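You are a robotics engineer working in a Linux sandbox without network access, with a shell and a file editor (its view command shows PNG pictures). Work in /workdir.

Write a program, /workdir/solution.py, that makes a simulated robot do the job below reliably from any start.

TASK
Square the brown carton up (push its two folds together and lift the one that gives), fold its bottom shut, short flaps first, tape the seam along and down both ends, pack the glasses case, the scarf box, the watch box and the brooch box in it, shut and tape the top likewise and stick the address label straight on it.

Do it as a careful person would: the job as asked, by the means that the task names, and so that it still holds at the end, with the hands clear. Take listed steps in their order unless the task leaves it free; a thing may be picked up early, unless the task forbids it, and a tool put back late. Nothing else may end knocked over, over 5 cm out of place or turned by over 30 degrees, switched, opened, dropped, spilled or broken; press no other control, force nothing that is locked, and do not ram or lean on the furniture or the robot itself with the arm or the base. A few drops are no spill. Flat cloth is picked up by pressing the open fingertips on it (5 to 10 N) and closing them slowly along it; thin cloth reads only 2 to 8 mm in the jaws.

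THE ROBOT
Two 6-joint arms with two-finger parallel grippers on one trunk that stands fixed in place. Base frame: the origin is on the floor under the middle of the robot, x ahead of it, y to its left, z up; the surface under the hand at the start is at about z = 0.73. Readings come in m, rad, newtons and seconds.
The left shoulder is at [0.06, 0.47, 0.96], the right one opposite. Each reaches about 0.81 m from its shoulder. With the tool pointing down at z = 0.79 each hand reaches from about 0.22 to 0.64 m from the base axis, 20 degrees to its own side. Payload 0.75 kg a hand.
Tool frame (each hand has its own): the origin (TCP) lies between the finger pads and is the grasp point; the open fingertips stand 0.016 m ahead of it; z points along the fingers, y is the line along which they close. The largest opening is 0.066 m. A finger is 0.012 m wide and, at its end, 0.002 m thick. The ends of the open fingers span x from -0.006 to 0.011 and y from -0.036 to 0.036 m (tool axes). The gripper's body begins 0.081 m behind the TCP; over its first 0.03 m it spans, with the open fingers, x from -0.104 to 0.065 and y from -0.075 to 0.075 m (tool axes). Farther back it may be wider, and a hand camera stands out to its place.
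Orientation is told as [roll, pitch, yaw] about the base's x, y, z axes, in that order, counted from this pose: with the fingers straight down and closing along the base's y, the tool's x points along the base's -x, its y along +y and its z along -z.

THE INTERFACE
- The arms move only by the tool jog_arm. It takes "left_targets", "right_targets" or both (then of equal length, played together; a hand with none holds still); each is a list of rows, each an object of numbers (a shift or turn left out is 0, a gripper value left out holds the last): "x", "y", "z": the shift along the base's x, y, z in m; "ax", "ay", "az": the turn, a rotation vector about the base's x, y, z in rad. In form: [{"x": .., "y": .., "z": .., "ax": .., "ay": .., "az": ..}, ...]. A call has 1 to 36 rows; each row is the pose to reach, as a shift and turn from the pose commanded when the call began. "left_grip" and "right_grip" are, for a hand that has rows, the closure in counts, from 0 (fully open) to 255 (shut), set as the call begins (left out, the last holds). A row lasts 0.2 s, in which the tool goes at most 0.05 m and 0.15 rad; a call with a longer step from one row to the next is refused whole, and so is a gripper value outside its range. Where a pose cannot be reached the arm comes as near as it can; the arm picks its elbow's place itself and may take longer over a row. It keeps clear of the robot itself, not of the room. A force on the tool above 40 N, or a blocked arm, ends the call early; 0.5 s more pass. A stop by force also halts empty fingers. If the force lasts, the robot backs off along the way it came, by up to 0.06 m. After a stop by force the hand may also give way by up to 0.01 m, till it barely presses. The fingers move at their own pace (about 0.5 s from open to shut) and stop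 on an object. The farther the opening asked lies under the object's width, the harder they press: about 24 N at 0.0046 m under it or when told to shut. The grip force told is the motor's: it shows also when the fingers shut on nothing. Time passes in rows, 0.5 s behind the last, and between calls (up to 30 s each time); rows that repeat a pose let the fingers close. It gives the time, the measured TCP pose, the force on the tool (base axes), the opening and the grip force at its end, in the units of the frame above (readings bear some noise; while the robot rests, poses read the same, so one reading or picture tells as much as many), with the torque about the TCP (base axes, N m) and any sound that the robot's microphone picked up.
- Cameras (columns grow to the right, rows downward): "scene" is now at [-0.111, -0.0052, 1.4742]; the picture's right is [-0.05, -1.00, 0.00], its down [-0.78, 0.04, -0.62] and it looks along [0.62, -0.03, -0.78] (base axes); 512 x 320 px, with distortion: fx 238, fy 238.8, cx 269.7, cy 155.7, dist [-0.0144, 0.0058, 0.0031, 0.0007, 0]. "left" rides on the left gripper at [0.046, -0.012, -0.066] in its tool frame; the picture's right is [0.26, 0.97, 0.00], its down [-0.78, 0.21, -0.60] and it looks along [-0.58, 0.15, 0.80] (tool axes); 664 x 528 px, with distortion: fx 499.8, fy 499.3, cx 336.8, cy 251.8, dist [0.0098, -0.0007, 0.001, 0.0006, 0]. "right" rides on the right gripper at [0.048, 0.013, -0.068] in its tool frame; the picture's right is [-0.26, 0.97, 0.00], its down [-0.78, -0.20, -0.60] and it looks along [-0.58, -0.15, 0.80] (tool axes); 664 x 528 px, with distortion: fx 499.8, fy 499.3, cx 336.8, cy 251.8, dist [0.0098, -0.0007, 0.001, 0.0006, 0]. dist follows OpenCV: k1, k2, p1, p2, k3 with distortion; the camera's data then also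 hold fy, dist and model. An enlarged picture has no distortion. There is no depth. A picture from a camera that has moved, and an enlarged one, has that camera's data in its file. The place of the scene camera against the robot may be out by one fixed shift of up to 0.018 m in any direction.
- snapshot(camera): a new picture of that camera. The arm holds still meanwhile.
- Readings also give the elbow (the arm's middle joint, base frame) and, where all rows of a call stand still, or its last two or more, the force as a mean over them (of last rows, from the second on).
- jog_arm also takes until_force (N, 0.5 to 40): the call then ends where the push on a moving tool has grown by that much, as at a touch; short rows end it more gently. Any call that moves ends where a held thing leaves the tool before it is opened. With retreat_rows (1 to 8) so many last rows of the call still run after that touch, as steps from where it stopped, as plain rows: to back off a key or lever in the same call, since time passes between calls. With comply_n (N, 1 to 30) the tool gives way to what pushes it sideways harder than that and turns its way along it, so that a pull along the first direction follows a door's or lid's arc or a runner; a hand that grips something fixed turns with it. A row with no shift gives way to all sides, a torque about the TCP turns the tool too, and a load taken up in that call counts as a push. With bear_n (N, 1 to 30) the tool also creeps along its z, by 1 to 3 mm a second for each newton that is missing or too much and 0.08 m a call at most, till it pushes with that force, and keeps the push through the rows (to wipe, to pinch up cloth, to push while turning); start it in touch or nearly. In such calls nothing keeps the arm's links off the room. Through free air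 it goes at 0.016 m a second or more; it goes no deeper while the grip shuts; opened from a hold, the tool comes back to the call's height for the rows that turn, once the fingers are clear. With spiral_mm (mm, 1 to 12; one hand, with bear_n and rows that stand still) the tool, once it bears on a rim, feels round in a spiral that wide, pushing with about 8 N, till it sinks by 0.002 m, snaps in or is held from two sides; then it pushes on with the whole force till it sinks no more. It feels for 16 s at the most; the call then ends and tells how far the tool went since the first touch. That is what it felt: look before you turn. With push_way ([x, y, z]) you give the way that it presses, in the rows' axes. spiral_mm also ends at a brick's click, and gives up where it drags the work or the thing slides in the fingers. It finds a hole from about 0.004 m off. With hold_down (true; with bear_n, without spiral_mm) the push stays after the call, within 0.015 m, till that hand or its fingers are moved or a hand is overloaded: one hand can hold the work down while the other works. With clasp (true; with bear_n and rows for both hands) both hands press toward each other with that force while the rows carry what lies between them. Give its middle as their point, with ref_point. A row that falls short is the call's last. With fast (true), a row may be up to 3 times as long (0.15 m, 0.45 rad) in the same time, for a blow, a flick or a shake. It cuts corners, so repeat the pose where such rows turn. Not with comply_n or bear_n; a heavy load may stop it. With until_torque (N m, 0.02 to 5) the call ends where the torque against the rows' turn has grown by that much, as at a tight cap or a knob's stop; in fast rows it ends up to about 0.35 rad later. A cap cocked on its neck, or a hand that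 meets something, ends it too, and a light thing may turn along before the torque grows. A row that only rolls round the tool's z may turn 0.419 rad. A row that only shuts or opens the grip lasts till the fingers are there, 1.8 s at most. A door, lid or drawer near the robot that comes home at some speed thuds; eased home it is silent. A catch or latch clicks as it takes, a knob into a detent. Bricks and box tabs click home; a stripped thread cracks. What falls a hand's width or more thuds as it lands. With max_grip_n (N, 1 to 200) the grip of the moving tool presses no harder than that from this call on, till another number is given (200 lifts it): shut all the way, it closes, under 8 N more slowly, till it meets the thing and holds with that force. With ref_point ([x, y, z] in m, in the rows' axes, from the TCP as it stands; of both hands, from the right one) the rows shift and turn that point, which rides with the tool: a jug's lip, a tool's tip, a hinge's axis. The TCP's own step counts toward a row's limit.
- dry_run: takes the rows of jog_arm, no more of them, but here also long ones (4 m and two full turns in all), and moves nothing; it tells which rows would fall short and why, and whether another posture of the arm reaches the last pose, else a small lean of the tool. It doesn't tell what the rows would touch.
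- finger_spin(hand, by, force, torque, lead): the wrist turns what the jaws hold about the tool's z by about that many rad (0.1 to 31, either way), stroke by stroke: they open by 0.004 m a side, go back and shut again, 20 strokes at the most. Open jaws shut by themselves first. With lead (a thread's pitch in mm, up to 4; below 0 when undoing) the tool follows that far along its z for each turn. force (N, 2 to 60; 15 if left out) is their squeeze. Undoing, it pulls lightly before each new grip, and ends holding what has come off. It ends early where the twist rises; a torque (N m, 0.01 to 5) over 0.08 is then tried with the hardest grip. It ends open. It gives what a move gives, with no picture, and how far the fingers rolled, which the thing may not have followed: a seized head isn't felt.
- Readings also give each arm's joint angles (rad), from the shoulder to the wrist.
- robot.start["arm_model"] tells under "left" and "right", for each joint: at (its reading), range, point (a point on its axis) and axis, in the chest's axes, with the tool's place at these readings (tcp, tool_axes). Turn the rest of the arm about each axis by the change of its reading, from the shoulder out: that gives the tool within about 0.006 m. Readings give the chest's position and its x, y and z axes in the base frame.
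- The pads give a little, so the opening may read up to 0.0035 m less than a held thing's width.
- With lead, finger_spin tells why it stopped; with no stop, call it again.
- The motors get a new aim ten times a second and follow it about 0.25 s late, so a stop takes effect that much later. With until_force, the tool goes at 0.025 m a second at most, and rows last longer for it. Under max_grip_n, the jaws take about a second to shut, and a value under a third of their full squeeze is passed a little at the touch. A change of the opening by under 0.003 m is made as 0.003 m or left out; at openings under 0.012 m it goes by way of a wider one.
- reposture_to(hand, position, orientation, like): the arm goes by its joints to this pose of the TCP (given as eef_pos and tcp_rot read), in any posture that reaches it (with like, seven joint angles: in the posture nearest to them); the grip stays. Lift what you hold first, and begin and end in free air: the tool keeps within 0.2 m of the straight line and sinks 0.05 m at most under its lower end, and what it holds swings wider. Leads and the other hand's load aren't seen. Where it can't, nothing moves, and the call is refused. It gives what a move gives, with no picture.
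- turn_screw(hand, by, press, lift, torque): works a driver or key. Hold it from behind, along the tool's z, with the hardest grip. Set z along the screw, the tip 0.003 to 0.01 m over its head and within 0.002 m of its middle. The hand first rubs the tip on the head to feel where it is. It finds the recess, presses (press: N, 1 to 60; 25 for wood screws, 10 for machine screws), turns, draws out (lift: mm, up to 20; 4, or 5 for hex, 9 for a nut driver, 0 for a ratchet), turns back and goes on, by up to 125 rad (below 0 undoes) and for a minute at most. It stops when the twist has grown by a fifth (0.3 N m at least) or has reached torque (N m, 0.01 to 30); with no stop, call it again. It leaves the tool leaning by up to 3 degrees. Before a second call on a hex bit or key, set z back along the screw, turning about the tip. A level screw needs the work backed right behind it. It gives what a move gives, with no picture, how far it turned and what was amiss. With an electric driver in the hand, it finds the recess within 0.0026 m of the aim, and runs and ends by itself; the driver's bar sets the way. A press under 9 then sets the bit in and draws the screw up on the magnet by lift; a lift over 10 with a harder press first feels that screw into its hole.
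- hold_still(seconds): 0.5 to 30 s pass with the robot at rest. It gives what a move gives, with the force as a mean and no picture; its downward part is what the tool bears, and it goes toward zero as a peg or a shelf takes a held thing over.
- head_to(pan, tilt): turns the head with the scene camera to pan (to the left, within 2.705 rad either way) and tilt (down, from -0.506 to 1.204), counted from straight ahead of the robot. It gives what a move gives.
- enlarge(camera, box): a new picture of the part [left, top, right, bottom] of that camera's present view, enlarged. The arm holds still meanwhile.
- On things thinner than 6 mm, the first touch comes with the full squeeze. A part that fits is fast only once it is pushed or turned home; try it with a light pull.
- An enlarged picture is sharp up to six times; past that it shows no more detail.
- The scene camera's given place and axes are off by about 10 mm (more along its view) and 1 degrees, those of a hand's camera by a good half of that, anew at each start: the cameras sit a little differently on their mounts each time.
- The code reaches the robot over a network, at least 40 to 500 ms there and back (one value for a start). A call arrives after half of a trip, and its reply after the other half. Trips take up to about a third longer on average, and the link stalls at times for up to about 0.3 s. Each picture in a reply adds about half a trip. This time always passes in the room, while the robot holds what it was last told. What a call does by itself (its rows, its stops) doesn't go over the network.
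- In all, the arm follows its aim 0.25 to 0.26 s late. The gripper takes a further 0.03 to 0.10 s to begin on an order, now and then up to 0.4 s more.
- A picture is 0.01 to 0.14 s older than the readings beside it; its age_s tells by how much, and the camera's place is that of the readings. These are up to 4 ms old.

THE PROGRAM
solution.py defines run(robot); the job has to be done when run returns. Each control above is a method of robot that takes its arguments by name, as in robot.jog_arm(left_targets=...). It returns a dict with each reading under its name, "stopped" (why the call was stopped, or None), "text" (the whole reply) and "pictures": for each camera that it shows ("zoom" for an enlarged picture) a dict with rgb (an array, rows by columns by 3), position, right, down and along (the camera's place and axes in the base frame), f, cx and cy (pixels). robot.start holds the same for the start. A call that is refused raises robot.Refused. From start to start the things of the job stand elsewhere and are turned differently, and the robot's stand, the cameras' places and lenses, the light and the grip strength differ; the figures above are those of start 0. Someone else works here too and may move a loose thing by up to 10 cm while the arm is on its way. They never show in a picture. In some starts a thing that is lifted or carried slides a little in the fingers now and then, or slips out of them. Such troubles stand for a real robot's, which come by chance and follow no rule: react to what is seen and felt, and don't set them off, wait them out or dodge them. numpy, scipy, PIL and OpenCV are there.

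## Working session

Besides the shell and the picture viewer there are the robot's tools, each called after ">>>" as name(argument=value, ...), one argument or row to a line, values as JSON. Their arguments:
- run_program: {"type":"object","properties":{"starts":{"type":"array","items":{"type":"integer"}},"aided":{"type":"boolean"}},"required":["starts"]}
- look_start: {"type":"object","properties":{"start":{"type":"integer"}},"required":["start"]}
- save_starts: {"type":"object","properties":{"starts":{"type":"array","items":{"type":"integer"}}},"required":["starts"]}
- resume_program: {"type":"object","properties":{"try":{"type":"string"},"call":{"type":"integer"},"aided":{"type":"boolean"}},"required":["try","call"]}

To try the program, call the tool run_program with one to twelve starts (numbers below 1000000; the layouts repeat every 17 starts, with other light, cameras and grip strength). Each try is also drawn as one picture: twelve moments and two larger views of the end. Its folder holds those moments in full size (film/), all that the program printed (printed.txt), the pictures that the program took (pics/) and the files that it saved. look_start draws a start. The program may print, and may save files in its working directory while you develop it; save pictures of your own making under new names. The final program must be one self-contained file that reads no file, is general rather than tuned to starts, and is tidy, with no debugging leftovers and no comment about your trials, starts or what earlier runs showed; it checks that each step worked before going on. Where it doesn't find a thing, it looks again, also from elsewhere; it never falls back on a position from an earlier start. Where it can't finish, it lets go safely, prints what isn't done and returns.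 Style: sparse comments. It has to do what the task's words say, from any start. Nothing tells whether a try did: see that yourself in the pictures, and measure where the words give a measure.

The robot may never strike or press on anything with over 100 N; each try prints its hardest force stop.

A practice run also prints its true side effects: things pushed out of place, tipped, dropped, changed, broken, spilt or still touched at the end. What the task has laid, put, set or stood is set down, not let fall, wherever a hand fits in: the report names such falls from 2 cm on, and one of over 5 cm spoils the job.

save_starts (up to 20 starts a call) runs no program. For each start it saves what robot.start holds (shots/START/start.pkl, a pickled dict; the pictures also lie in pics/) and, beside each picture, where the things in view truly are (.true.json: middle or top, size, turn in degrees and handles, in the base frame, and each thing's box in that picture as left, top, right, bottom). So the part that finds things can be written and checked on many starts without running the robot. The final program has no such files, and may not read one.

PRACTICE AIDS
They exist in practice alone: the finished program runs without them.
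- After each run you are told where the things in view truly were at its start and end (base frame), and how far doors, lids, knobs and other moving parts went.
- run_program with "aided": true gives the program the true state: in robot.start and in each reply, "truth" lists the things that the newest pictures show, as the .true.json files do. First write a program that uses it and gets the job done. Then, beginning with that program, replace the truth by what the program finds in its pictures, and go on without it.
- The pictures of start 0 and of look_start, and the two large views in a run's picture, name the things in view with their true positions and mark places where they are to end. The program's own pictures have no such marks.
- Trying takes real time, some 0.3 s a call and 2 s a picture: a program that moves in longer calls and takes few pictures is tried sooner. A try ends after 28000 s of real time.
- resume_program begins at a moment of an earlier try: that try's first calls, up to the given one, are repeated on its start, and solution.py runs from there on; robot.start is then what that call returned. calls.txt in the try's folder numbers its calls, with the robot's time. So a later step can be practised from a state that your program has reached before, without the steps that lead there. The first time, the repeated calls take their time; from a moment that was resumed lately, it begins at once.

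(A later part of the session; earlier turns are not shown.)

View /workdir/runs/123_start68/film.png

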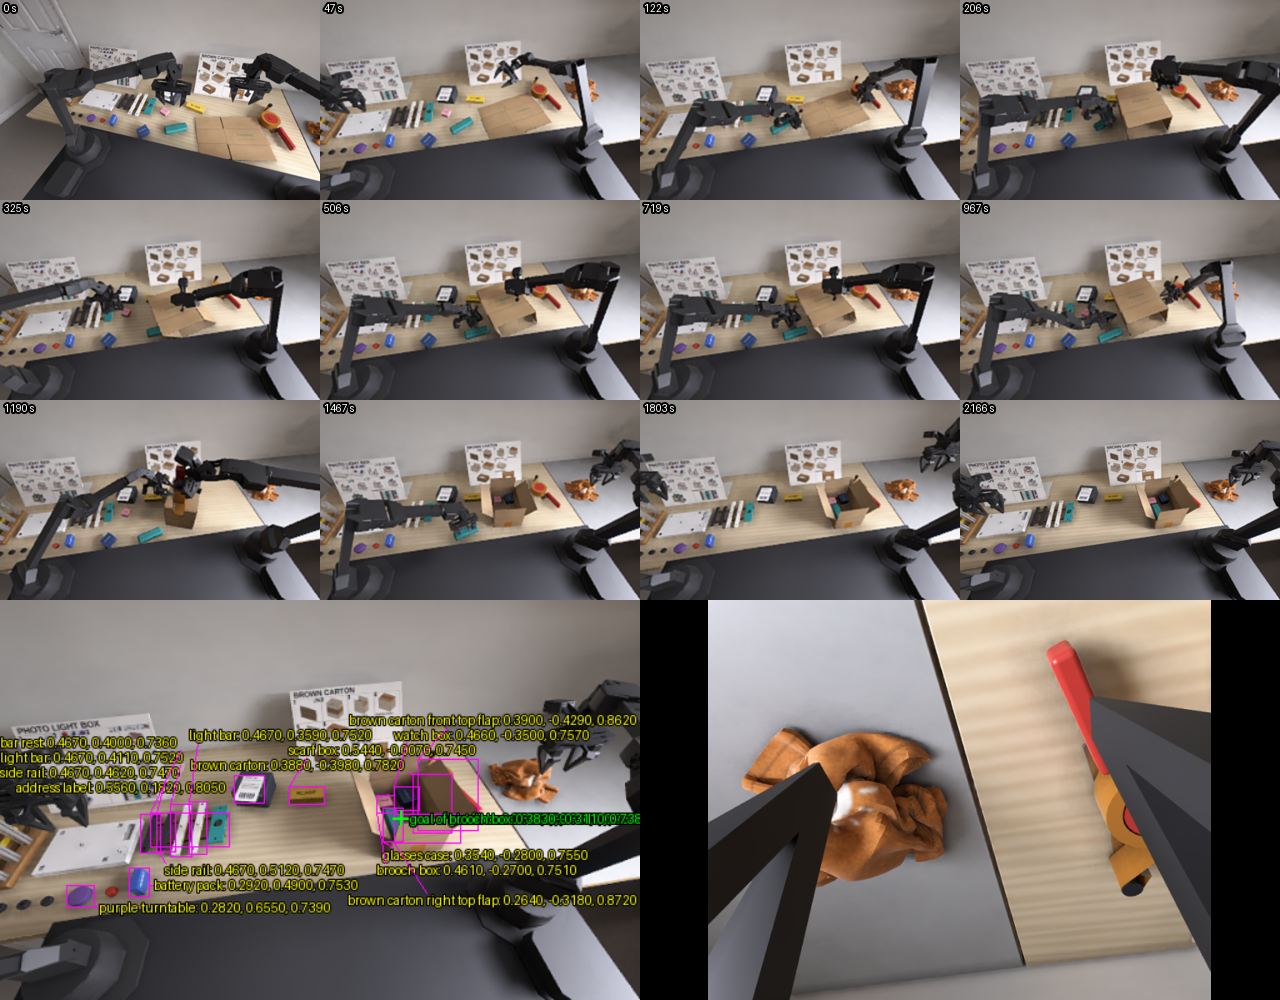

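```bash
cd /workdir; cat src/70_pack.py
```

```text
# Packing

SLOTS = {"glasses case": (-0.035, 0.034), "scarf box": (-0.042, -0.034), "watch box": (0.07, -0.034), "brooch box": (0.078, 0.034)}
ITEM_GRIP = 8
FLOOR = TABLE + 2 * BOARD


def item_grasp(item, turned, tilt):
    """The hand on an item, leaning by tilt toward its camera's side."""
    R = rz(item.yaw + turned + np.pi) @ DOWN @ ry(tilt)
    return item.middle + Z * (item.height - 0.012) - 0.008 * R[:, 2], R


def fits(hand, pose, blocks, margin=0.004):
    """Whether the hand can come straight down to this pose."""
    return min(slack(hand, (pose[0] + Z * up, pose[1])) for up in (0, 0.07)) > 0.06 and clearance(hand, pose, blocks) > margin


def holds(item, blocks, hands=HANDS, tilts=sorted(range(-40, 35, 5), key=abs), margin=0.004):
    return ((hand, (turned, rad(tilt))) for tilt in tilts for turned in np.arange(0, 2 * np.pi, item.period) for hand in hands
            if fits(hand, item_grasp(item, turned, rad(tilt)), blocks, margin))


def packing_hold(item, blocks, margin=0.004):
    return next(holds(item, blocks, ["right"], (0, 10, 20)[::1 if item.length > 0.1 else -1], margin), None)


def relay(rig, item):
    """A hand, its hold and a free place for the item, from where the right hand can pack it."""
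    blocks = rig.others("table", item.name)
    grips = list(holds(item, blocks))
    places = [item.moved((x, y), a) for x in np.arange(rig.edge + 0.035, 0.47, 0.02) for y in np.arange(-0.02, 0.17, 0.02)
              for a in np.arange(8) * np.pi / 8] if grips else []
    places.sort(key=lambda p: norm((p.middle - vec(rig.edge + 0.07, 0.06, TABLE)) * (1, 0.7, 0)))
    for place in places:
        if place.skin()[:, 0].min() > rig.edge - 0.015 and gap_to_blocks(place.skin(), 0.016, blocks) > 0 and packing_hold(place, blocks, 0.01):
            for (hand, hold), flip in itertools.product(grips, (0, np.pi)):
                if fits(hand, item_grasp(place, hold[0] + flip, hold[1]), blocks, 0.006):
                    return hand, hold, item.moved(place.middle, place.yaw + flip)
    return None


def dragging(item, turned, tilt, move, share=0.0, up=0.0):
    """Both fingertips on an item's top, toward its trailing side, so that it does not tip."""
    point = item.middle + move * share - unit(move) * 0.007 + Z * (item.height + up)
    return tip_at(point, rz(item.yaw + turned + np.pi / 2) @ DOWN @ ry(tilt))


def freeing(rig, items):
    """An item, a hand, its hold and a short drag after which the item can be taken."""
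    for (far, margin), item in itertools.product(((0.03, 0.01), (0.05, 0.01), (0.08, 0.008), (0.12, 0.005), (0.05, 0.004)), items):
        blocks, skin = rig.others("table", item.name), item.skin()
        for move in sorted(RING * far, key=lambda m: m[0] + 0.3 * m[1]):
            gaps = [gap_to_blocks(skin + move * t, 0, blocks) for t in np.linspace(0, 1, 6)]
            if min(gaps) > min(gaps[0], 0.004) - 0.002 and item.middle[0] + move[0] > rig.edge + 0.04 \
                    and any(holds(item.moved(item.middle + move, item.yaw), blocks, margin=margin)):
                for tilt, turned, hand in itertools.product(rad((0, 10, -10, 15, -15, 20, -20)), (0, np.pi), HANDS):
                    if all(fits(hand, dragging(item, turned, tilt, move, t), blocks, 0.002) for t in (0, 1)):
                        return item, hand, (turned, tilt, move)
    return None


def hover_over(rig, hand, item, grasp, opening):
    """Brings the hand over an item. Gives the item as the hand's camera sees it, if the grasp still fits there."""
    rig.park(HANDS[1 - HANDS.index(hand)])
    for _ in range(3):
        p, R = grasp(item)
        rig.go(hand, (p + Z * 0.06, R), grip=opening)
        view = rig.look(hand)
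        found = item_evidence(rig, view, item.name)
        seen = fit_item(view, found, item, 0.003, stay=40)[0]
        print("   hover", ((seen.middle - item.middle)[:2] * 1000).round(1), np.degrees(seen.yaw - item.yaw).round(1), vec(edge_match(view, found, seen.parts())).round(2))  #dev
        if min(edge_match(view, found, seen.parts()) - vec(0.85, 0.1)) < 0:
            seen = find_item(rig, item.name, item.middle, [hand])
            seen = seen.moved(seen.middle, item.yaw + wrap(seen.yaw - item.yaw, item.period))
        if apart(keep(rig, seen), item) < 0.008:
            return seen
        if seen.size != item.size or not fits(hand, grasp(seen), rig.others("table", item.name), 0):
            break
        item = seen
    rig.park(hand)
    return None


def drag_free(rig, item, hand, hold):
    def tips(share, up=0.0, press=0.0):
        p, R = dragging(item, *hold, share, up)
        return pressing(hand, (p, R), (unit(hold[2]) * 0.4 * share - Z) * press, p + 0.016 * R[:, 2])

    item = hover_over(rig, hand, item, lambda seen: dragging(seen, *hold), item.length * 0.45)
    if item:
        rig.line(hand, tips(0, 0.01), speed=0.02)
        rig.settle(hand)
        rig.line(hand, tips(0), tips(0, 0, 4), tips(1, 0, 4), speed=0.007, rest=2)
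        rig.note("dragged")
        rig.line(hand, tips(1), tips(1, 0.06), speed=0.012)


def corners_in_hand(item, hold):
    p, R = item_grasp(item, *hold)
    return (slab(item.middle, item.yaw, item.length, item.width, TABLE, TABLE + item.height) - p) @ R


def slot_pose(box, item, hold):
    """The hand leans away from the walls: the long things go to the near end and the small ones to the far end."""
    along, across = SLOTS[item.name]
    small = along > 0
    R = turn(box.along * rad(12) * np.sign(across)) @ rz(box.yaw + np.pi * small) @ DOWN @ ry(max(hold[1], rad(21) * small))
    corners = corners_in_hand(item, hold) @ R.T
    point = box.at(along, across) - corners.mean(0)
    return vec(point[0], point[1], FLOOR + 0.001 - 0.006 * small - corners[:, 2].min()), R


def holding(rig, hand):
    return len(rig.load[hand]) > 0 and rig.width(hand) > 0.012


def take(rig, hand, item, hold):
    """Tells whether the item is in the hand."""
    item = hover_over(rig, hand, item, lambda seen: item_grasp(seen, *hold), FULL)
    if not item:
        return False
    p, R = item_grasp(item, *hold)
    rig.line(hand, (p + Z * 0.03, R), speed=0.02)
    rig.settle(hand, within=0.0015)
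    rig.line(hand, (p, R), speed=0.01, rest=1)
    rig.note("touch")
    if rig.pose(hand)[0][2] > p[2] + 0.007 or abs(rig.grip(hand, 0, rest=8, max_grip_n=ITEM_GRIP) - item.width) > 0.007:
        rig.grip(hand, FULL)
        rig.line(hand, (p + Z * 0.07, R), speed=0.02)
        rig.park(hand)
        return False
    corners = corners_in_hand(item, hold)
    rig.load[hand] = [np.c_[[corners[[0, 1, 4, 5]].mean(0), corners.mean(0), corners[[2, 3, 6, 7]].mean(0)], np.full(3, 0.03)]]
    del rig.blocks[item.name]
    rig.line(hand, (p + Z * 0.07, R), speed=0.015)
    rig.note("lifted")
    return True


def let_go(rig, hand, item):
    if not holding(rig, hand):
        raise Failed(f"the {item.name} has left the hand")
    rig.grip(hand, min(item.width + 0.009, FULL), rest=3)
    rig.load[hand] = ()


def put_down(rig, hand, place, hold):
    p, R = item_grasp(place, *hold)
    rig.go(hand, (p + Z * 0.07, R), pace=0.7)
    rig.line(hand, (p + Z * 0.015, R), speed=0.015)
    rig.settle(hand)
    rig.line(hand, (p + Z * 0.001, R), speed=0.008)
    let_go(rig, hand, keep(rig, place))
    rig.line(hand, (p + Z * 0.07, R), speed=0.02)


def put_in(rig, item, hold):
    def over(box):
        p, R = slot_pose(box, item, hold)
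        inward = box.at(0, 0) - box.at(*(SLOTS[item.name] * vec(0.4, 0.7)))
        return vec(p[0], p[1], box.rim + FLAP + 0.06) + inward, R

    box = approach(rig.things["carton"], lambda b: rig.go("right", over(b), pace=0.7), lambda b: find_box(rig, b))
    (high, _), (p, R) = over(box), slot_pose(box, item, hold)
    rig.line("right", (high - Z * 0.02, R), speed=0.015)
    rig.settle("right")
    rig.line("right", (high - Z * 0.09, R), (p + Z * 0.05, R), speed=0.015)
    rig.settle("right")
    rig.line("right", (p, R), speed=0.008, rest=1)
    rig.note("in")
    if rig.pose("right")[0][2] > p[2] + 0.015:
        raise Failed(f"the {item.name} does not go down into the carton")
    let_go(rig, "right", item)
    del rig.things[item.name]
    rig.line("right", (p + Z * 0.04, R), (high - Z * 0.09, R), (high, R), speed=0.02)
    rig.note("out")


def carry(rig, item, hand, hold, place=None):
    """Takes an item to a place on the table or into the carton; after a hitch it is tried again or set back."""
    if not take(rig, hand, item, hold):
        return
    for goal in (place, place, item):
        try:
            return put_down(rig, hand, goal, hold) if goal else put_in(rig, item, hold)
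        except Failed as trouble:
            if not holding(rig, hand):
                raise
            print("Carrying on:", trouble)
            rig.resync(hand)
            rig.shift(hand, Z * max(0.97 - rig.aim[hand][0][2], 0), speed=0.02)
    raise Failed(f"the {item.name} cannot be set down")


def seen_inside(rig, name):
    box = rig.things["carton"]
    inside = [slab(box.middle, box.yaw, LONG, SHORT, TABLE, box.rim)]
    view = rig.peer("right", box.at(0, 0, -WALL), [box.at(*at) for at in ((0, 0, 0.22), (-0.03, -0.03, 0.22), (0, -0.06, 0.25))])
    rig.park("right")
    return bool(view and patches(view, item_evidence(rig, view, name) * outline(view, inside), FLOOR + 0.03, 0.0008))


def items_left(rig):
    """Looks for the items that have not been packed. One that has slipped from the hand may lie in the carton."""
    view = rig.zoom(vec(0.43, 0.1, TABLE), 3)
    for name in [n for n in ITEMS if n in rig.things]:
        item = spot_item(rig, view, name)
        if item:
            keep(rig, item)
        elif name not in rig.blocks and seen_inside(rig, name):
            del rig.things[name]
        else:
            find_item(rig, name, rig.things[name].middle, HANDS)
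    return sorted((rig.things[n] for n in ITEMS if n in rig.things), key=lambda i: norm(i.middle - vec(rig.edge + 0.04, 0.05, TABLE)))


def pack_next(rig, items):
    """Only the right hand reaches into the carton, so far items are first set nearer, and hemmed ones are first drawn free."""
    for item in items:
        plan = packing_hold(item, rig.others("table", item.name))
        if plan:
            print("pack", item.name, np.degrees(plan[1]))  #dev
            return carry(rig, item, *plan)
    for item in items:
        plan = relay(rig, item)
        if plan:
            print("relay", item.name, plan[0], np.degrees(plan[1]), plan[2].middle, np.degrees(plan[2].yaw))  #dev
            carry(rig, item, *plan)
            return rig.park(plan[0])
    plan = freeing(rig, items)
    if plan:
        print("drag", plan[0].name, plan[1], plan[2][2][:2] * 100)  #dev
        drag_free(rig, *plan)
        return rig.park(*HANDS)
    box, aside = rig.things["carton"], free_place(rig, 0.39, -0.32, 0, LOW_RIM)
    if apart(box, aside) < 0.03:
        raise Failed("there is no way to take the " + " or the ".join(i.name for i in items))
    print("slide", "aside")  #dev
    return slide(rig, box, aside, (-1, 0))


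def pack(rig):
    for _ in range(20):
        items = items_left(rig)
        if not items:
            return
        try:
            pack_next(rig, items)
        except Failed as trouble:
            print("Packing on:", trouble)
            rig.note("trouble")
            rig.withdraw(*HANDS)
    raise Failed("the items cannot all be taken")
```

```bash
cd /workdir; cat src/20_rig.py
```

```text
# Cameras

class View:
    """A picture with the place and axes (right, down, along) of its camera."""

    shares, weight = None, 1.0

    def __init__(self, picture):
        self.rgb = np.ascontiguousarray(picture["rgb"], np.uint8)
        self.place = vec(picture["position"])
        u, _, v = np.linalg.svd(np.c_[picture["right"], picture["down"], picture["along"]])
        self.axes = u @ v
        self.focal = vec(picture["f"], picture.get("fy", picture["f"]))
        self.middle = vec(picture["cx"], picture["cy"])
        self.dist = vec(picture.get("dist", np.zeros(5)))

    def pixel(self, points):
        d = (np.asarray(points, float) - self.place) @ self.axes
        x, y = np.moveaxis(np.clip(d[..., :2] / np.maximum(d[..., 2:], 1e-3), -2, 2), -1, 0)
        k1, k2, p1, p2, k3 = self.dist
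        r = x * x + y * y
        g = 1 + k1 * r + k2 * r ** 2 + k3 * r ** 3
        bent = [x * g + 2 * p1 * x * y + p2 * (r + 2 * x * x), y * g + 2 * p2 * x * y + p1 * (r + 2 * y * y)]
        return np.stack(bent, -1) * self.focal + self.middle

    def sees(self, points, margin=2):
        uv = self.pixel(points)
        return ((uv > margin) & (uv < vec(self.rgb.shape[1::-1]) - 1 - margin)).all(-1)

    def sample(self, grid, image=None):
        uv = self.pixel(grid).astype(np.float32)
        return cv2.remap(self.rgb if image is None else image, uv[..., 0], uv[..., 1], cv2.INTER_LINEAR)


def plane(origin, down, right, rows, cols):
    return origin + np.arange(rows)[:, None, None] * down + np.arange(cols)[:, None] * right


# Motion

ROOM = {"table": block((0, 0), 0, 3, 3, TABLE), "platform": block((-0.81, 0), 0, 1, 1, 0.85),
        "mast": block((-1, 0), 0, 1, 0.25, 2),
        "left base": block((0.06, 0.47), 0, 0.06, 0.06, 0.98), "right base": block((0.06, -0.47), 0, 0.06, 0.06, 0.98)}
PARK = {"left": (vec(0.32, 0.5, 1.02), DOWN), "right": (vec(0.3, -0.64, 1.02), DOWN)}


class Rig:
    """Moves the arms in true coordinates and takes pictures with corrected cameras."""

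    def __init__(self, robot):
        self.robot, self.now = robot, robot.start
        self.offset = {h: np.zeros(6) for h in HANDS}
        self.askew = {c: np.zeros(6) for c in HANDS + ("scene",)}
        self.sent = {h: self.reading(h) for h in HANDS}
        self.aim = dict(self.sent)
        self.trim = {h: np.zeros(6) for h in HANDS}
        self.drift = {h: np.zeros(6) for h in HANDS}
        self.weight = {h: (0.0, np.zeros(3)) for h in HANDS}
        self.unsure = set(HANDS)
        self.load = {h: () for h in HANDS}
        self.blocks = dict(ROOM, unseen=block((0, 0), 0, 3, 3, 0.82), back=block((1.66, 0), 0, 1, 3, 0.98))
        self.mount, self.overview, self.table_tint, self.things = {}, None, {}, {}
        self.rise, self.edge, self.contrast, self.rips, self.gun, self.home = np.zeros(3), 0.2, 0.05, 0, None, None
        for h in HANDS:
            view, (p, R) = View(robot.start["pictures"][h]), self.reading(h)
            self.mount[h] = R.T @ (view.place - p), R.T @ view.axes

    def reading(self, hand):
        return vec(self.now[hand + "_eef_pos"]), Rotation.from_euler("xyz", self.now[hand + "_tcp_rot"]).as_matrix() @ DOWN

    def joints(self, hand):
        return np.delete(vec(self.now[hand + "_joint angles"]), 2) + self.offset[hand]

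    def pose(self, hand):
        p, R = forward(hand, self.joints(hand))
        return p + self.rise, R

    def tip(self, hand):
        p, R = self.pose(hand)
        return p + 0.016 * R[:, 2]

    def width(self, hand):
        return self.now[hand + "_gripper_width"]

    def allowance(self, hand, q):
        """What the joints must be told beyond their aim, for their offsets, sag and friction."""
        lift = levers(hand, q, vec(-0.02, 0, -0.1))[:, 2]
        newtons, point = self.weight[hand]
        return (SAG * lift + newtons * levers(hand, q, point)[:, 2] / STIFFNESS + self.trim[hand] - self.offset[hand]
                + (FRICTION + LOAD_FRICTION * abs(lift)) * self.drift[hand])

    def adopt(self, hand):
        """Takes the read pose as the commanded one."""
        self.sent[hand], self.aim[hand] = self.reading(hand), self.pose(hand)
        self.trim[hand], self.drift[hand] = np.zeros(6), np.zeros(6)

    def follow(self, ways, speed=0.03, swing=0.12, rest=0, grips=None, **options):
        """Leads the hands through equally long lists of poses."""
        def split(starts, ends, length, angle):
            n = 1 + int(max(max(norm(b[0] - a[0]) / length, norm(rotvec(b[1] @ a[1].T)) / angle) for a, b in zip(starts, ends)))
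            return [[between(a, b, (i + 1) / n) for a, b in zip(starts, ends)] for i in range(n)]

        def told(hand, pose):
            q = inverse(hand, *pose)
            if slack(hand, pose) < -0.1:
                raise Failed(f"the {hand} hand cannot reach {pose[0].round(2)}")
            self.drift[hand] = np.clip(self.drift[hand] + (q - inverse(hand, *self.aim[hand])) / 0.003, -1, 1)
            self.aim[hand] = pose
            p, R = forward(hand, q + self.allowance(hand, q))
            return forward(hand, np.clip(inverse(hand, p - self.rise, R), np.minimum(LOWER, -UPPER), UPPER - 0.003))

        steps = [[self.sent[h] for h in ways]]
        for poses in zip(*ways.values()):
            for step in split([self.aim[h] for h in ways], poses, speed, swing):
                steps += split(steps[-1], [told(h, pose) for h, pose in zip(ways, step)], 0.0495, 0.149)
        rows = dict(zip(ways, map(list, zip(*steps))))
        rows = {h: r[1:] + r[-1:] * rest for h, r in rows.items()}
        for h, opening in (grips or {}).items():
            options[h + "_grip"] = int(round(255 * (1 - np.clip(opening / 0.066, 0, 1))))
        while any(rows.values()):
            n = min(next((i for i, (_, R) in enumerate(r) if i == 36 or norm(rotvec(R @ self.sent[h][1].T)) > 2.8), len(r))
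                    for h, r in rows.items())
            for h, r in rows.items():
                p0, R0 = self.sent[h]
                options[h + "_targets"] = [dict(zip(("x", "y", "z", "ax", "ay", "az"), np.r_[p - p0, rotvec(R @ R0.T)].tolist()))
                                           for p, R in r[:n]]
            self.now = self.robot.jog_arm(**options)
            self.rips += sum(line.count("rip") for line in self.now["text"].splitlines() if line.startswith("heard"))
            why = self.now["stopped"] or ("out of reach" if "out of reach" in self.now["text"] else None)
            if why:
                for h in ways:
                    self.adopt(h)
                    self.unsure.add(h)
                    if "left the tool" in why and (len(ways) == 1 or h + " hand" in why):
                        self.load[h], self.weight[h] = (), (0.0, np.zeros(3))
                raise Failed(why)
            for h, r in rows.items():
                self.sent[h], rows[h] = r[n - 1], r[n:]

    def lead(self, steps, **options):
        self.follow({h: [step[h] for step in steps] for h in HANDS}, **options)

    def line(self, hand, *poses, grip=None, **options):
        self.follow({hand: poses}, grips=None if grip is None else {hand: grip}, **options)

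    def shift(self, hand, by, **options):
        self.line(hand, (self.aim[hand][0] + by, self.aim[hand][1]), **options)

    def grip(self, hand, opening, rest=3, **options):
        self.line(hand, self.aim[hand], grip=opening, rest=rest, **options)
        return self.width(hand)

    def settle(self, *hands, within=0.002):
        """Takes out what is left between the aimed and the reached pose."""
        for _ in range(3):
            off = [h for h in hands if norm(self.aim[h][0] - self.pose(h)[0]) > within
                   or norm(rotvec(self.aim[h][1] @ self.pose(h)[1].T)) > 12 * within]
            if not off:
                return
            for h in off:
                miss = inverse(h, *self.aim[h]) - inverse(h, *self.pose(h))
                self.trim[h] = np.clip(self.trim[h] + miss, -0.05, 0.05)
                self.drift[h] = np.clip(self.drift[h] + miss / 0.003, -1, 1)
            self.follow({h: [self.aim[h]] for h in off}, rest=1)

    def effort(self, ways):
        """The force with which hands push these ways, judged by how far they stay behind."""
        lag = sum((self.aim[h][0] - self.pose(h)[0]) @ way for h, way in ways.items())
        return lag / sum((pressing(h, self.aim[h], way, self.tip(h))[0] - self.aim[h][0]) @ way for h, way in ways.items())

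    def resync(self, hand):
        """After a stop the commanded pose is not known exactly, so it is set anew."""
        told = self.reading(hand)
        try:
            self.now = self.robot.reposture_to(hand=hand, position=told[0].tolist(), orientation=list(self.now[hand + "_tcp_rot"]),
                                               like=list(self.now[hand + "_joint angles"]))
        except self.robot.Refused:
            return
        self.adopt(hand)
        self.sent[hand] = told
        self.unsure.discard(hand)

    def route(self, hand, goal, beside):
        other = HANDS[1 - HANDS.index(hand)]
        still = balls(other, beside, self.load[other])
        start = inverse(hand, *self.aim[hand])

        def gaps(q):
            moving = balls(hand, q, self.load[hand])
            return np.minimum(gap_to_blocks(*moving, list(self.blocks.values())), gap_between(moving, still))

        ends, rng = gaps(vec(start, goal)) - 0.004, np.random.default_rng(0)
        if gap_between(balls(hand, goal, self.load[hand]), still)[0] < -0.01:
            return None
        up, least = vec(0, -0.25, 0, 0, 0, 0), np.maximum(LOWER + 0.12, (-3, -3, 0.65, -3, -3, -3))
        lifts = [[end + up * n for end, n in zip((start, goal), ns)] for ns in ((0, 0), (0, 1), (1, 0), (1, 1), (2, 1), (1, 2), (2, 2))]
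        detours = [[np.clip(start + (goal - start) * t + up + rng.normal(0, spread, 6), least, UPPER - 0.12) for t in (0.25, 0.75)]
                   for spread in np.linspace(0.1, 0.9, 700)]
        detours.sort(key=lambda vias: np.linalg.norm(np.diff([start, *vias, goal], axis=0) * (2, 2, 2, 1, 1, 0.5), axis=1).sum())
        for vias in lifts + detours:
            q = joint_line([start, *vias, goal], 0.035)
            need = np.minimum(np.minimum(ends[0] + 0.08 * abs(q - start).max(1), ends[1] + 0.08 * abs(q - goal).max(1)), 0.02)
            heights = forward(hand, q)[0][:, 2]
            if heights.max() < max(1.45, heights[0] + 0.05) and q[:, 1].min() > LOWER[1] and (gaps(q) > need).all():
                return q
        return None

    def travel(self, goals, pace=1.0, grips=None):
        """Brings hands to poses through free air, by their joints. An arm that falls short gets a new route."""
        try:
            self.take_routes(goals, pace, grips)
        except Failed as trouble:
            if "out of reach" not in str(trouble):
                raise
            self.take_routes(goals, pace, grips)

    def take_routes(self, goals, pace, grips):
        for h in self.unsure & set(goals):
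            self.resync(h)
        for order in (list(goals), list(goals)[::-1])[:len(goals)]:
            at, routes = {h: inverse(h, *self.aim[h]) for h in HANDS}, {}
            for h in order:
                at[h] = inverse(h, *goals[h])
                routes[h] = self.route(h, at[h], at[HANDS[1 - HANDS.index(h)]])
                self.trim[h] = np.zeros(6)
            if all(q is not None for q in routes.values()):
                break
        else:
            raise Failed("no free way for the " + " and ".join(goals) + " arm")
        n, timed = 1, {}
        for h, q in routes.items():
            p, R = forward(h, q)
            cost = np.max([np.linalg.norm(np.diff(p, axis=0), axis=1) / 0.04, abs(np.diff(q, axis=0)).max(1) / 0.17,
                           Rotation.from_matrix(R[1:] @ R[:-1].transpose(0, 2, 1)).magnitude() / 0.13], 0)
            timed[h] = np.r_[0, np.cumsum(cost + 1e-9)] / pace
            n = max(n, int(timed[h][-1]) + 1)
        rows = {h: np.c_[tuple(np.interp(np.linspace(0, t[-1], n + 1)[1:], t, c) for c in routes[h].T)] for h, t in timed.items()}
        together = len(rows) == 1 or gap_between(*[balls(h, rows[h], self.load[h]) for h in HANDS]).min() > 0.02
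        for group in [list(rows)] if together else [[h] for h in rows]:
            self.follow({h: list(zip(*forward(h, rows[h]))) for h in group}, speed=0.05, swing=0.15, rest=1,
                        grips={h: g for h, g in (grips or {}).items() if h in group})

    def go(self, hand, pose, grip=None, pace=1.0):
        self.travel({hand: pose}, pace, None if grip is None else {hand: grip})

    def park(self, *hands):
        away = {h: PARK[h] for h in hands if norm(self.aim[h][0] - PARK[h][0]) > 0.03}
        if away:
            self.travel(away)

    def withdraw(self, *hands):
        """Eases off, lets go and backs the hands away along their fingers and upward, as far as they easily can."""
        for h in hands:
            self.resync(h)
            self.load[h], self.weight[h] = (), (0.0, np.zeros(3))
        for h in hands:
            p, R = self.aim[h]
            away = max(((p - R[:, 2] * back + Z * up, R) for back, up in ((0.04, 0.05), (0.07, 0), (0, 0.06), (0.03, 0))),
                       key=lambda pose: min(slack(h, pose), 0.02))
            with contextlib.suppress(Failed):
                self.grip(h, min(self.width(h) + 0.012, FULL), max_grip_n=200)
                self.line(h, away, speed=0.015)
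        self.park(*hands)

    def others(self, *names):
        return [b for name, b in self.blocks.items() if name not in names]

    def camera(self, name, given, offset=None, askew=None):
        """Where a camera truly is. Given is its told place and axes or, on a hand, the arm's read joints."""
        e = self.askew[name] if askew is None else askew
        if name == "scene":
            return given[0] + e[:3] + self.rise, turn(e[3:]) @ given[1]
        p, R = forward(name, given + (self.offset[name] if offset is None else offset))
        return p + R @ (self.mount[name][0] + e[:3]) + self.rise, R @ turn(e[3:]) @ self.mount[name][1]

    def corrected(self, name, picture):
        view = View(picture)
        view.name, view.given = name, (view.place, view.axes)
        if name != "scene":
            R = view.axes @ self.mount[name][1].T
            view.given = inverse(name, view.place - R @ self.mount[name][0], R)
        view.place, view.axes = self.camera(name, view.given)
        return view

    def look(self, name):
        return self.corrected(name, self.robot.snapshot(camera=name)["pictures"][name])

    def zoom(self, point, times):
        """An enlarged picture of the scene camera round a point."""
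        if self.overview is None:
            self.overview = self.look("scene")
        size = vec(self.overview.rgb.shape[1::-1])
        half = size / times / 2
        uv = np.clip(self.overview.pixel(point), half, size - 1 - half)
        reply = self.robot.enlarge(camera="scene", box=[int(v) for v in np.r_[uv - half, uv + half]])
        return self.corrected("scene", reply["pictures"]["zoom"])

    def glances(self, point, times, free=()):
        """Ever wider pictures of a place, then with the free hands out of the way, then from these hands."""
        yield self.zoom(point, times)
        yield self.zoom(point, times * 0.65)
        if free:
            self.park(*free)
            yield self.zoom(point, times * 0.8)
            yield self.zoom(point, 1.8)
        for hand in free:
            view = self.peer(hand, point, [point + vec(dx, SIDE[hand] * dy, up) for dx, dy, up in
                                           ((0, 0.15, 0.33), (-0.1, 0.25, 0.3), (-0.15, 0, 0.3))])
            self.park(hand)
            if view:
                yield view

    def search(self, what, spot, point, times, free=()):
        for view in self.glances(point, times, free):
            found = spot(view)
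            if found:
                return found
        raise Failed(f"the {what} is not seen as it should be")

    def peer(self, hand, target, places):
        """A picture of a point from the first of these camera places that the hand can take."""
        for place in places:
            poses = [(place - R @ self.mount[hand][0], R) for R in (facing(target - place, heading(a) + 0.01 * Z) @ self.mount[hand][1].T
                                                                    for a in np.linspace(0, 2 * np.pi, 24, endpoint=False))]
            poses.sort(key=lambda pose: abs(inverse(hand, *pose)[5]) * 0.05 - min(slack(hand, pose), 0.25))
            for pose in poses[:12]:
                if slack(hand, pose) > 0.05 and gap_to_blocks(*balls(hand, inverse(hand, *pose)), list(self.blocks.values()))[0] > 0.02:
                    self.go(hand, pose)
                    return self.look(hand)
        return None
```

```bash
cd /workdir; head -c 600 runs/123_start68/calls.txt; echo; grep -n -i "stop" runs/123_start68/calls.txt | cut -c1-220 | head -20
```

```text
1 1.4 s head_to
2 2.3 s reposture_to
3 3.2 s reposture_to
4 6.8 s jog_arm
5 7.0 s snapshot
6 7.2 s enlarge
7 7.5 s enlarge
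8 10.1 s jog_arm
9 10.3 s snapshot
10 15.4 s jog_arm
11 17.5 s jog_arm
12 17.7 s snapshot
13 20.2 s jog_arm
14 20.4 s snapshot
15 22.6 s jog_arm
16 22.8 s snapshot
17 27.9 s jog_arm
18 32.8 s jog_arm
19 33.9 s jog_arm
20 34.0 s snapshot
21 38.9 s jog_arm
22 39.0 s snapshot
23 43.7 s jog_arm
24 47.4 s jog_arm
25 47.6 s snapshot
26 50.6 s jog_arm
27 50.7 s snapshot
28 55.0 s jog_arm
29 55.2 s snapshot
30 59.2 s jog_arm
31 59.4 s snapshot
32 63.0 s jog_arm
33 63.2 s snapshot
```

```bash
cd /workdir; cat dev/job.py dev/stub.py dev/step.py; cat dev/mont.py dev/seq.py; sed -n 100,330p runs/123_start68/calls.txt | awk '{printf "%s:%s:%s ", $1,$2,substr($4,1,4)}'
```

```text
from env import *
import env,traceback
VERBOSE=0
def run(robot,upto=99,stage=None):
    rig=begin(robot); rig.verbose=VERBOSE; rig.showfit=0; rig.blocks.update(ROOM)
    if stage is not None: rig.stage=stage
    for i,(name,step) in enumerate(env.STEPS[:upto]):
        if i<getattr(rig,'stage',0): continue
        t=time.process_time()
        if not attempt(rig,step): print('FAILED',name); return
        rig.stage=i+1; mark(rig,f'{i}:{name.replace(" ","_")} cpu {time.process_time()-t:.0f}')
import sys,contextlib,traceback
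sys.path.insert(0,'/workdir/dev')
def run(robot):
    with open('log.txt','w',buffering=1) as f, contextlib.redirect_stdout(f):
        try:
            import step
            step.run(robot)
        except Exception: print('CRASH',traceback.format_exc()[-900:])
    L=open('log.txt').read().splitlines()
    print(*[l[:250] for l in ([l for l in L if l.startswith('MARK')][-1:]+[l for l in L if l.startswith(('FAILED','CRASH','label '))])],sep='\n')
import job
def run(robot):
    job.run(robot)
import sys,glob,os
from PIL import Image,ImageDraw
# usage: mont.py run cols width pat... 
run=sorted(glob.glob('/workdir/runs/*'))[-1] if sys.argv[1]=='-' else sorted(glob.glob(f'/workdir/runs/{sys.argv[1]}*'))[0]
cols=int(sys.argv[2]);w=int(sys.argv[3]);fs=[]
for p in sys.argv[4:]: fs+=sorted(f for f in glob.glob(f'{run}/{p}') if f.endswith(('png','jpg')))
ims=[Image.open(f).convert('RGB') for f in fs]
ims=[i.resize((w,int(i.height*w/i.width)),Image.LANCZOS) for i in ims]
rows=[ims[i:i+cols] for i in range(0,len(ims),cols)]
W=Image.new('RGB',(w*min(cols,len(ims)),sum(max(i.height for i in r) for r in rows)));y=0;k=0
for r in rows:
    for j,i in enumerate(r):
        ImageDraw.Draw(i).text((3,3),os.path.basename(fs[k])[:-4],fill=(0,255,255));W.paste(i,(j*w,y));k+=1
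    y+=max(i.height for i in r)
W.save('/workdir/v/a.png');print(run,len(fs),W.size)
import sys,glob,os
d=sorted(glob.glob(f'/workdir/runs/{sys.argv[1]}*'))[0]
P=sorted((os.path.basename(f)[:-4] for f in glob.glob(d+'/pics/*.png')),key=lambda n:int(n.split('_')[0]))
Z=[p for p in P if 'zoom' in p]; k=0; o=[]
for l in open(d+'/calls.txt'):
    w=l.split()
    if not w[0].isdigit(): continue
    if w[3]=='enlarge': o.append(f'[{w[0]}:{Z[k][:-5] if k<len(Z) else "?"}]') if int(sys.argv[2])<=int(w[0])<=int(sys.argv[3]) else 0; k+=1
    elif int(sys.argv[2])<=int(w[0])<=int(sys.argv[3]): o.append({'jog_arm':'.','snapshot':'s','hold_still':'H','reposture_to':'R'}.get(w[3],w[3]))
print(''.join(o))
100:205.8:jog_ 101:206.0:enla 102:209.1:jog_ 103:210.1:jog_ 104:211.2:jog_ 105:212.1:repo 106:213.0:repo 107:214.5:jog_ 108:216.4:jog_ 109:217.9:jog_ 110:219.9:jog_ 111:224.0:jog_ 112:224.2:enla 113:229.5:jog_ 114:229.7:enla 115:231.3:jog_ 116:232.2:jog_ 117:233.4:jog_ 118:234.3:repo 119:235.2:repo 120:236.7:jog_ 121:238.6:jog_ 122:240.1:jog_ 123:242.0:jog_ 124:246.2:jog_ 125:246.4:enla 126:247.4:enla 127:248.5:enla 128:253.7:jog_ 129:253.8:enla 130:255.6:jog_ 131:256.5:jog_ 132:257.5:jog_ 133:258.5:repo 134:259.4:repo 135:260.9:jog_ 136:262.8:jog_ 137:264.3:jog_ 138:266.2:jog_ 139:270.4:jog_ 140:270.6:enla 141:271.7:enla 142:277.2:jog_ 143:277.4:enla 144:280.7:jog_ 145:281.9:jog_ 146:282.9:jog_ 147:284.1:jog_ 148:285.2:jog_ 149:286.5:jog_ 150:288.2:jog_ 151:292.3:jog_ 152:294.4:jog_ 153:297.6:jog_ 154:300.3:jog_ 155:304.2:jog_ 156:324.9:hold 157:328.6:jog_ 158:328.8:enla 159:329.9:enla 160:334.5:jog_ 161:334.7:enla 162:335.8:enla 163:341.0:jog_ 164:341.2:snap 165:345.6:jog_ 166:349.4:jog_ 167:349.6:snap 168:352.4:jog_ 169:354.4:repo 170:355.9:jog_ 171:357.8:jog_ 172:359.4:jog_ 173:360.3:repo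 174:361.8:jog_ 175:363.7:jog_ 176:365.2:jog_ 177:369.6:jog_ 178:369.8:enla 179:370.3:enla 180:370.8:enla 181:374.6:jog_ 182:374.8:enla 183:375.3:enla 184:380.2:jog_ 185:380.4:enla 186:380.9:enla 187:385.6:jog_ 188:385.8:snap 189:390.2:jog_ 190:393.3:jog_ 191:393.4:snap 192:396.2:jog_ 193:397.6:repo 194:398.5:repo 195:400.0:jog_ 196:401.9:jog_ 197:403.4:jog_ 198:405.3:jog_ 199:406.9:jog_ 200:407.1:enla 201:408.2:enla 202:409.2:enla 203:410.3:enla 204:415.5:jog_ 205:415.7:snap 206:420.1:jog_ 207:424.0:jog_ 208:424.2:snap 209:427.0:jog_ 210:429.2:repo 211:430.7:jog_ 212:432.6:jog_ 213:434.2:jog_ 214:435.1:repo 215:436.6:jog_ 216:438.5:jog_ 217:440.0:jog_ 218:444.5:jog_ 219:444.7:enla 220:446.4:jog_ 221:447.3:jog_ 222:448.4:jog_ 223:449.5:jog_ 224:450.6:jog_ 225:452.0:jog_ 226:453.9:jog_ 227:457.6:jog_ 228:459.5:jog_ 229:462.6:jog_ 230:465.3:jog_ 231:469.0:jog_ 232:479.7:hold 233:483.4:jog_ 234:483.6:enla 235:484.7:enla 236:487.7:jog_ 237:487.9:enla 238:488.6:enla 239:490.2:jog_ 240:491.1:jog_ 241:492.2:jog_ 242:493.3:jog_ 243:494.5:jog_ 244:495.9:jog_ 245:497.7:jog_ 246:501.4:jog_ 247:503.3:jog_ 248:506.4:jog_ 249:509.1:jog_ 250:512.8:jog_ 251:533.5:hold 252:537.2:jog_ 253:537.4:enla 254:538.5:enla 255:541.5:jog_ 256:541.7:enla 257:542.2:enla 258:547.1:jog_ 259:547.4:enla 260:547.9:enla 261:549.0:enla 262:550.1:enla 263:555.4:jog_ 264:555.6:enla 265:556.2:enla 266:558.4:jog_ 267:558.6:enla 268:560.4:jog_ 269:561.2:jog_ 270:562.5:jog_ 271:564.5:jog_ 272:568.2:jog_ 273:570.1:jog_ 274:573.2:jog_ 275:575.9:jog_ 276:579.6:jog_ 277:610.3:hold 278:614.0:jog_ 279:614.2:enla 280:615.3:enla 281:620.3:jog_ 282:620.5:enla 283:626.0:jog_ 284:626.1:enla 285:626.7:enla 286:628.4:jog_ 287:629.3:jog_ 288:630.4:jog_ 289:631.5:jog_ 290:632.6:jog_ 291:633.9:jog_ 292:635.8:jog_ 293:639.5:jog_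 294:641.4:jog_ 295:644.5:jog_ 296:647.2:jog_ 297:650.9:jog_ 298:681.5:hold 299:685.3:jog_ 300:685.4:enla 301:686.5:enla 302:691.6:jog_ 303:691.8:enla 304:697.1:jog_ 305:697.2:enla 306:697.8:enla 307:698.3:enla 308:699.4:enla 309:701.4:jog_ 310:701.6:enla 311:703.2:jog_ 312:704.3:jog_ 313:705.4:jog_ 314:706.4:jog_ 315:707.5:jog_ 316:708.8:jog_ 317:710.7:jog_ 318:714.4:jog_ 319:716.4:jog_ 320:719.5:jog_ 321:722.2:jog_ 322:725.9:jog_ 323:736.5:hold 324:740.2:jog_ 325:740.4:enla 326:741.5:enla 327:746.5:jog_ 328:746.7:enla 329:752.3:jog_ 330:752.4:enla 
```

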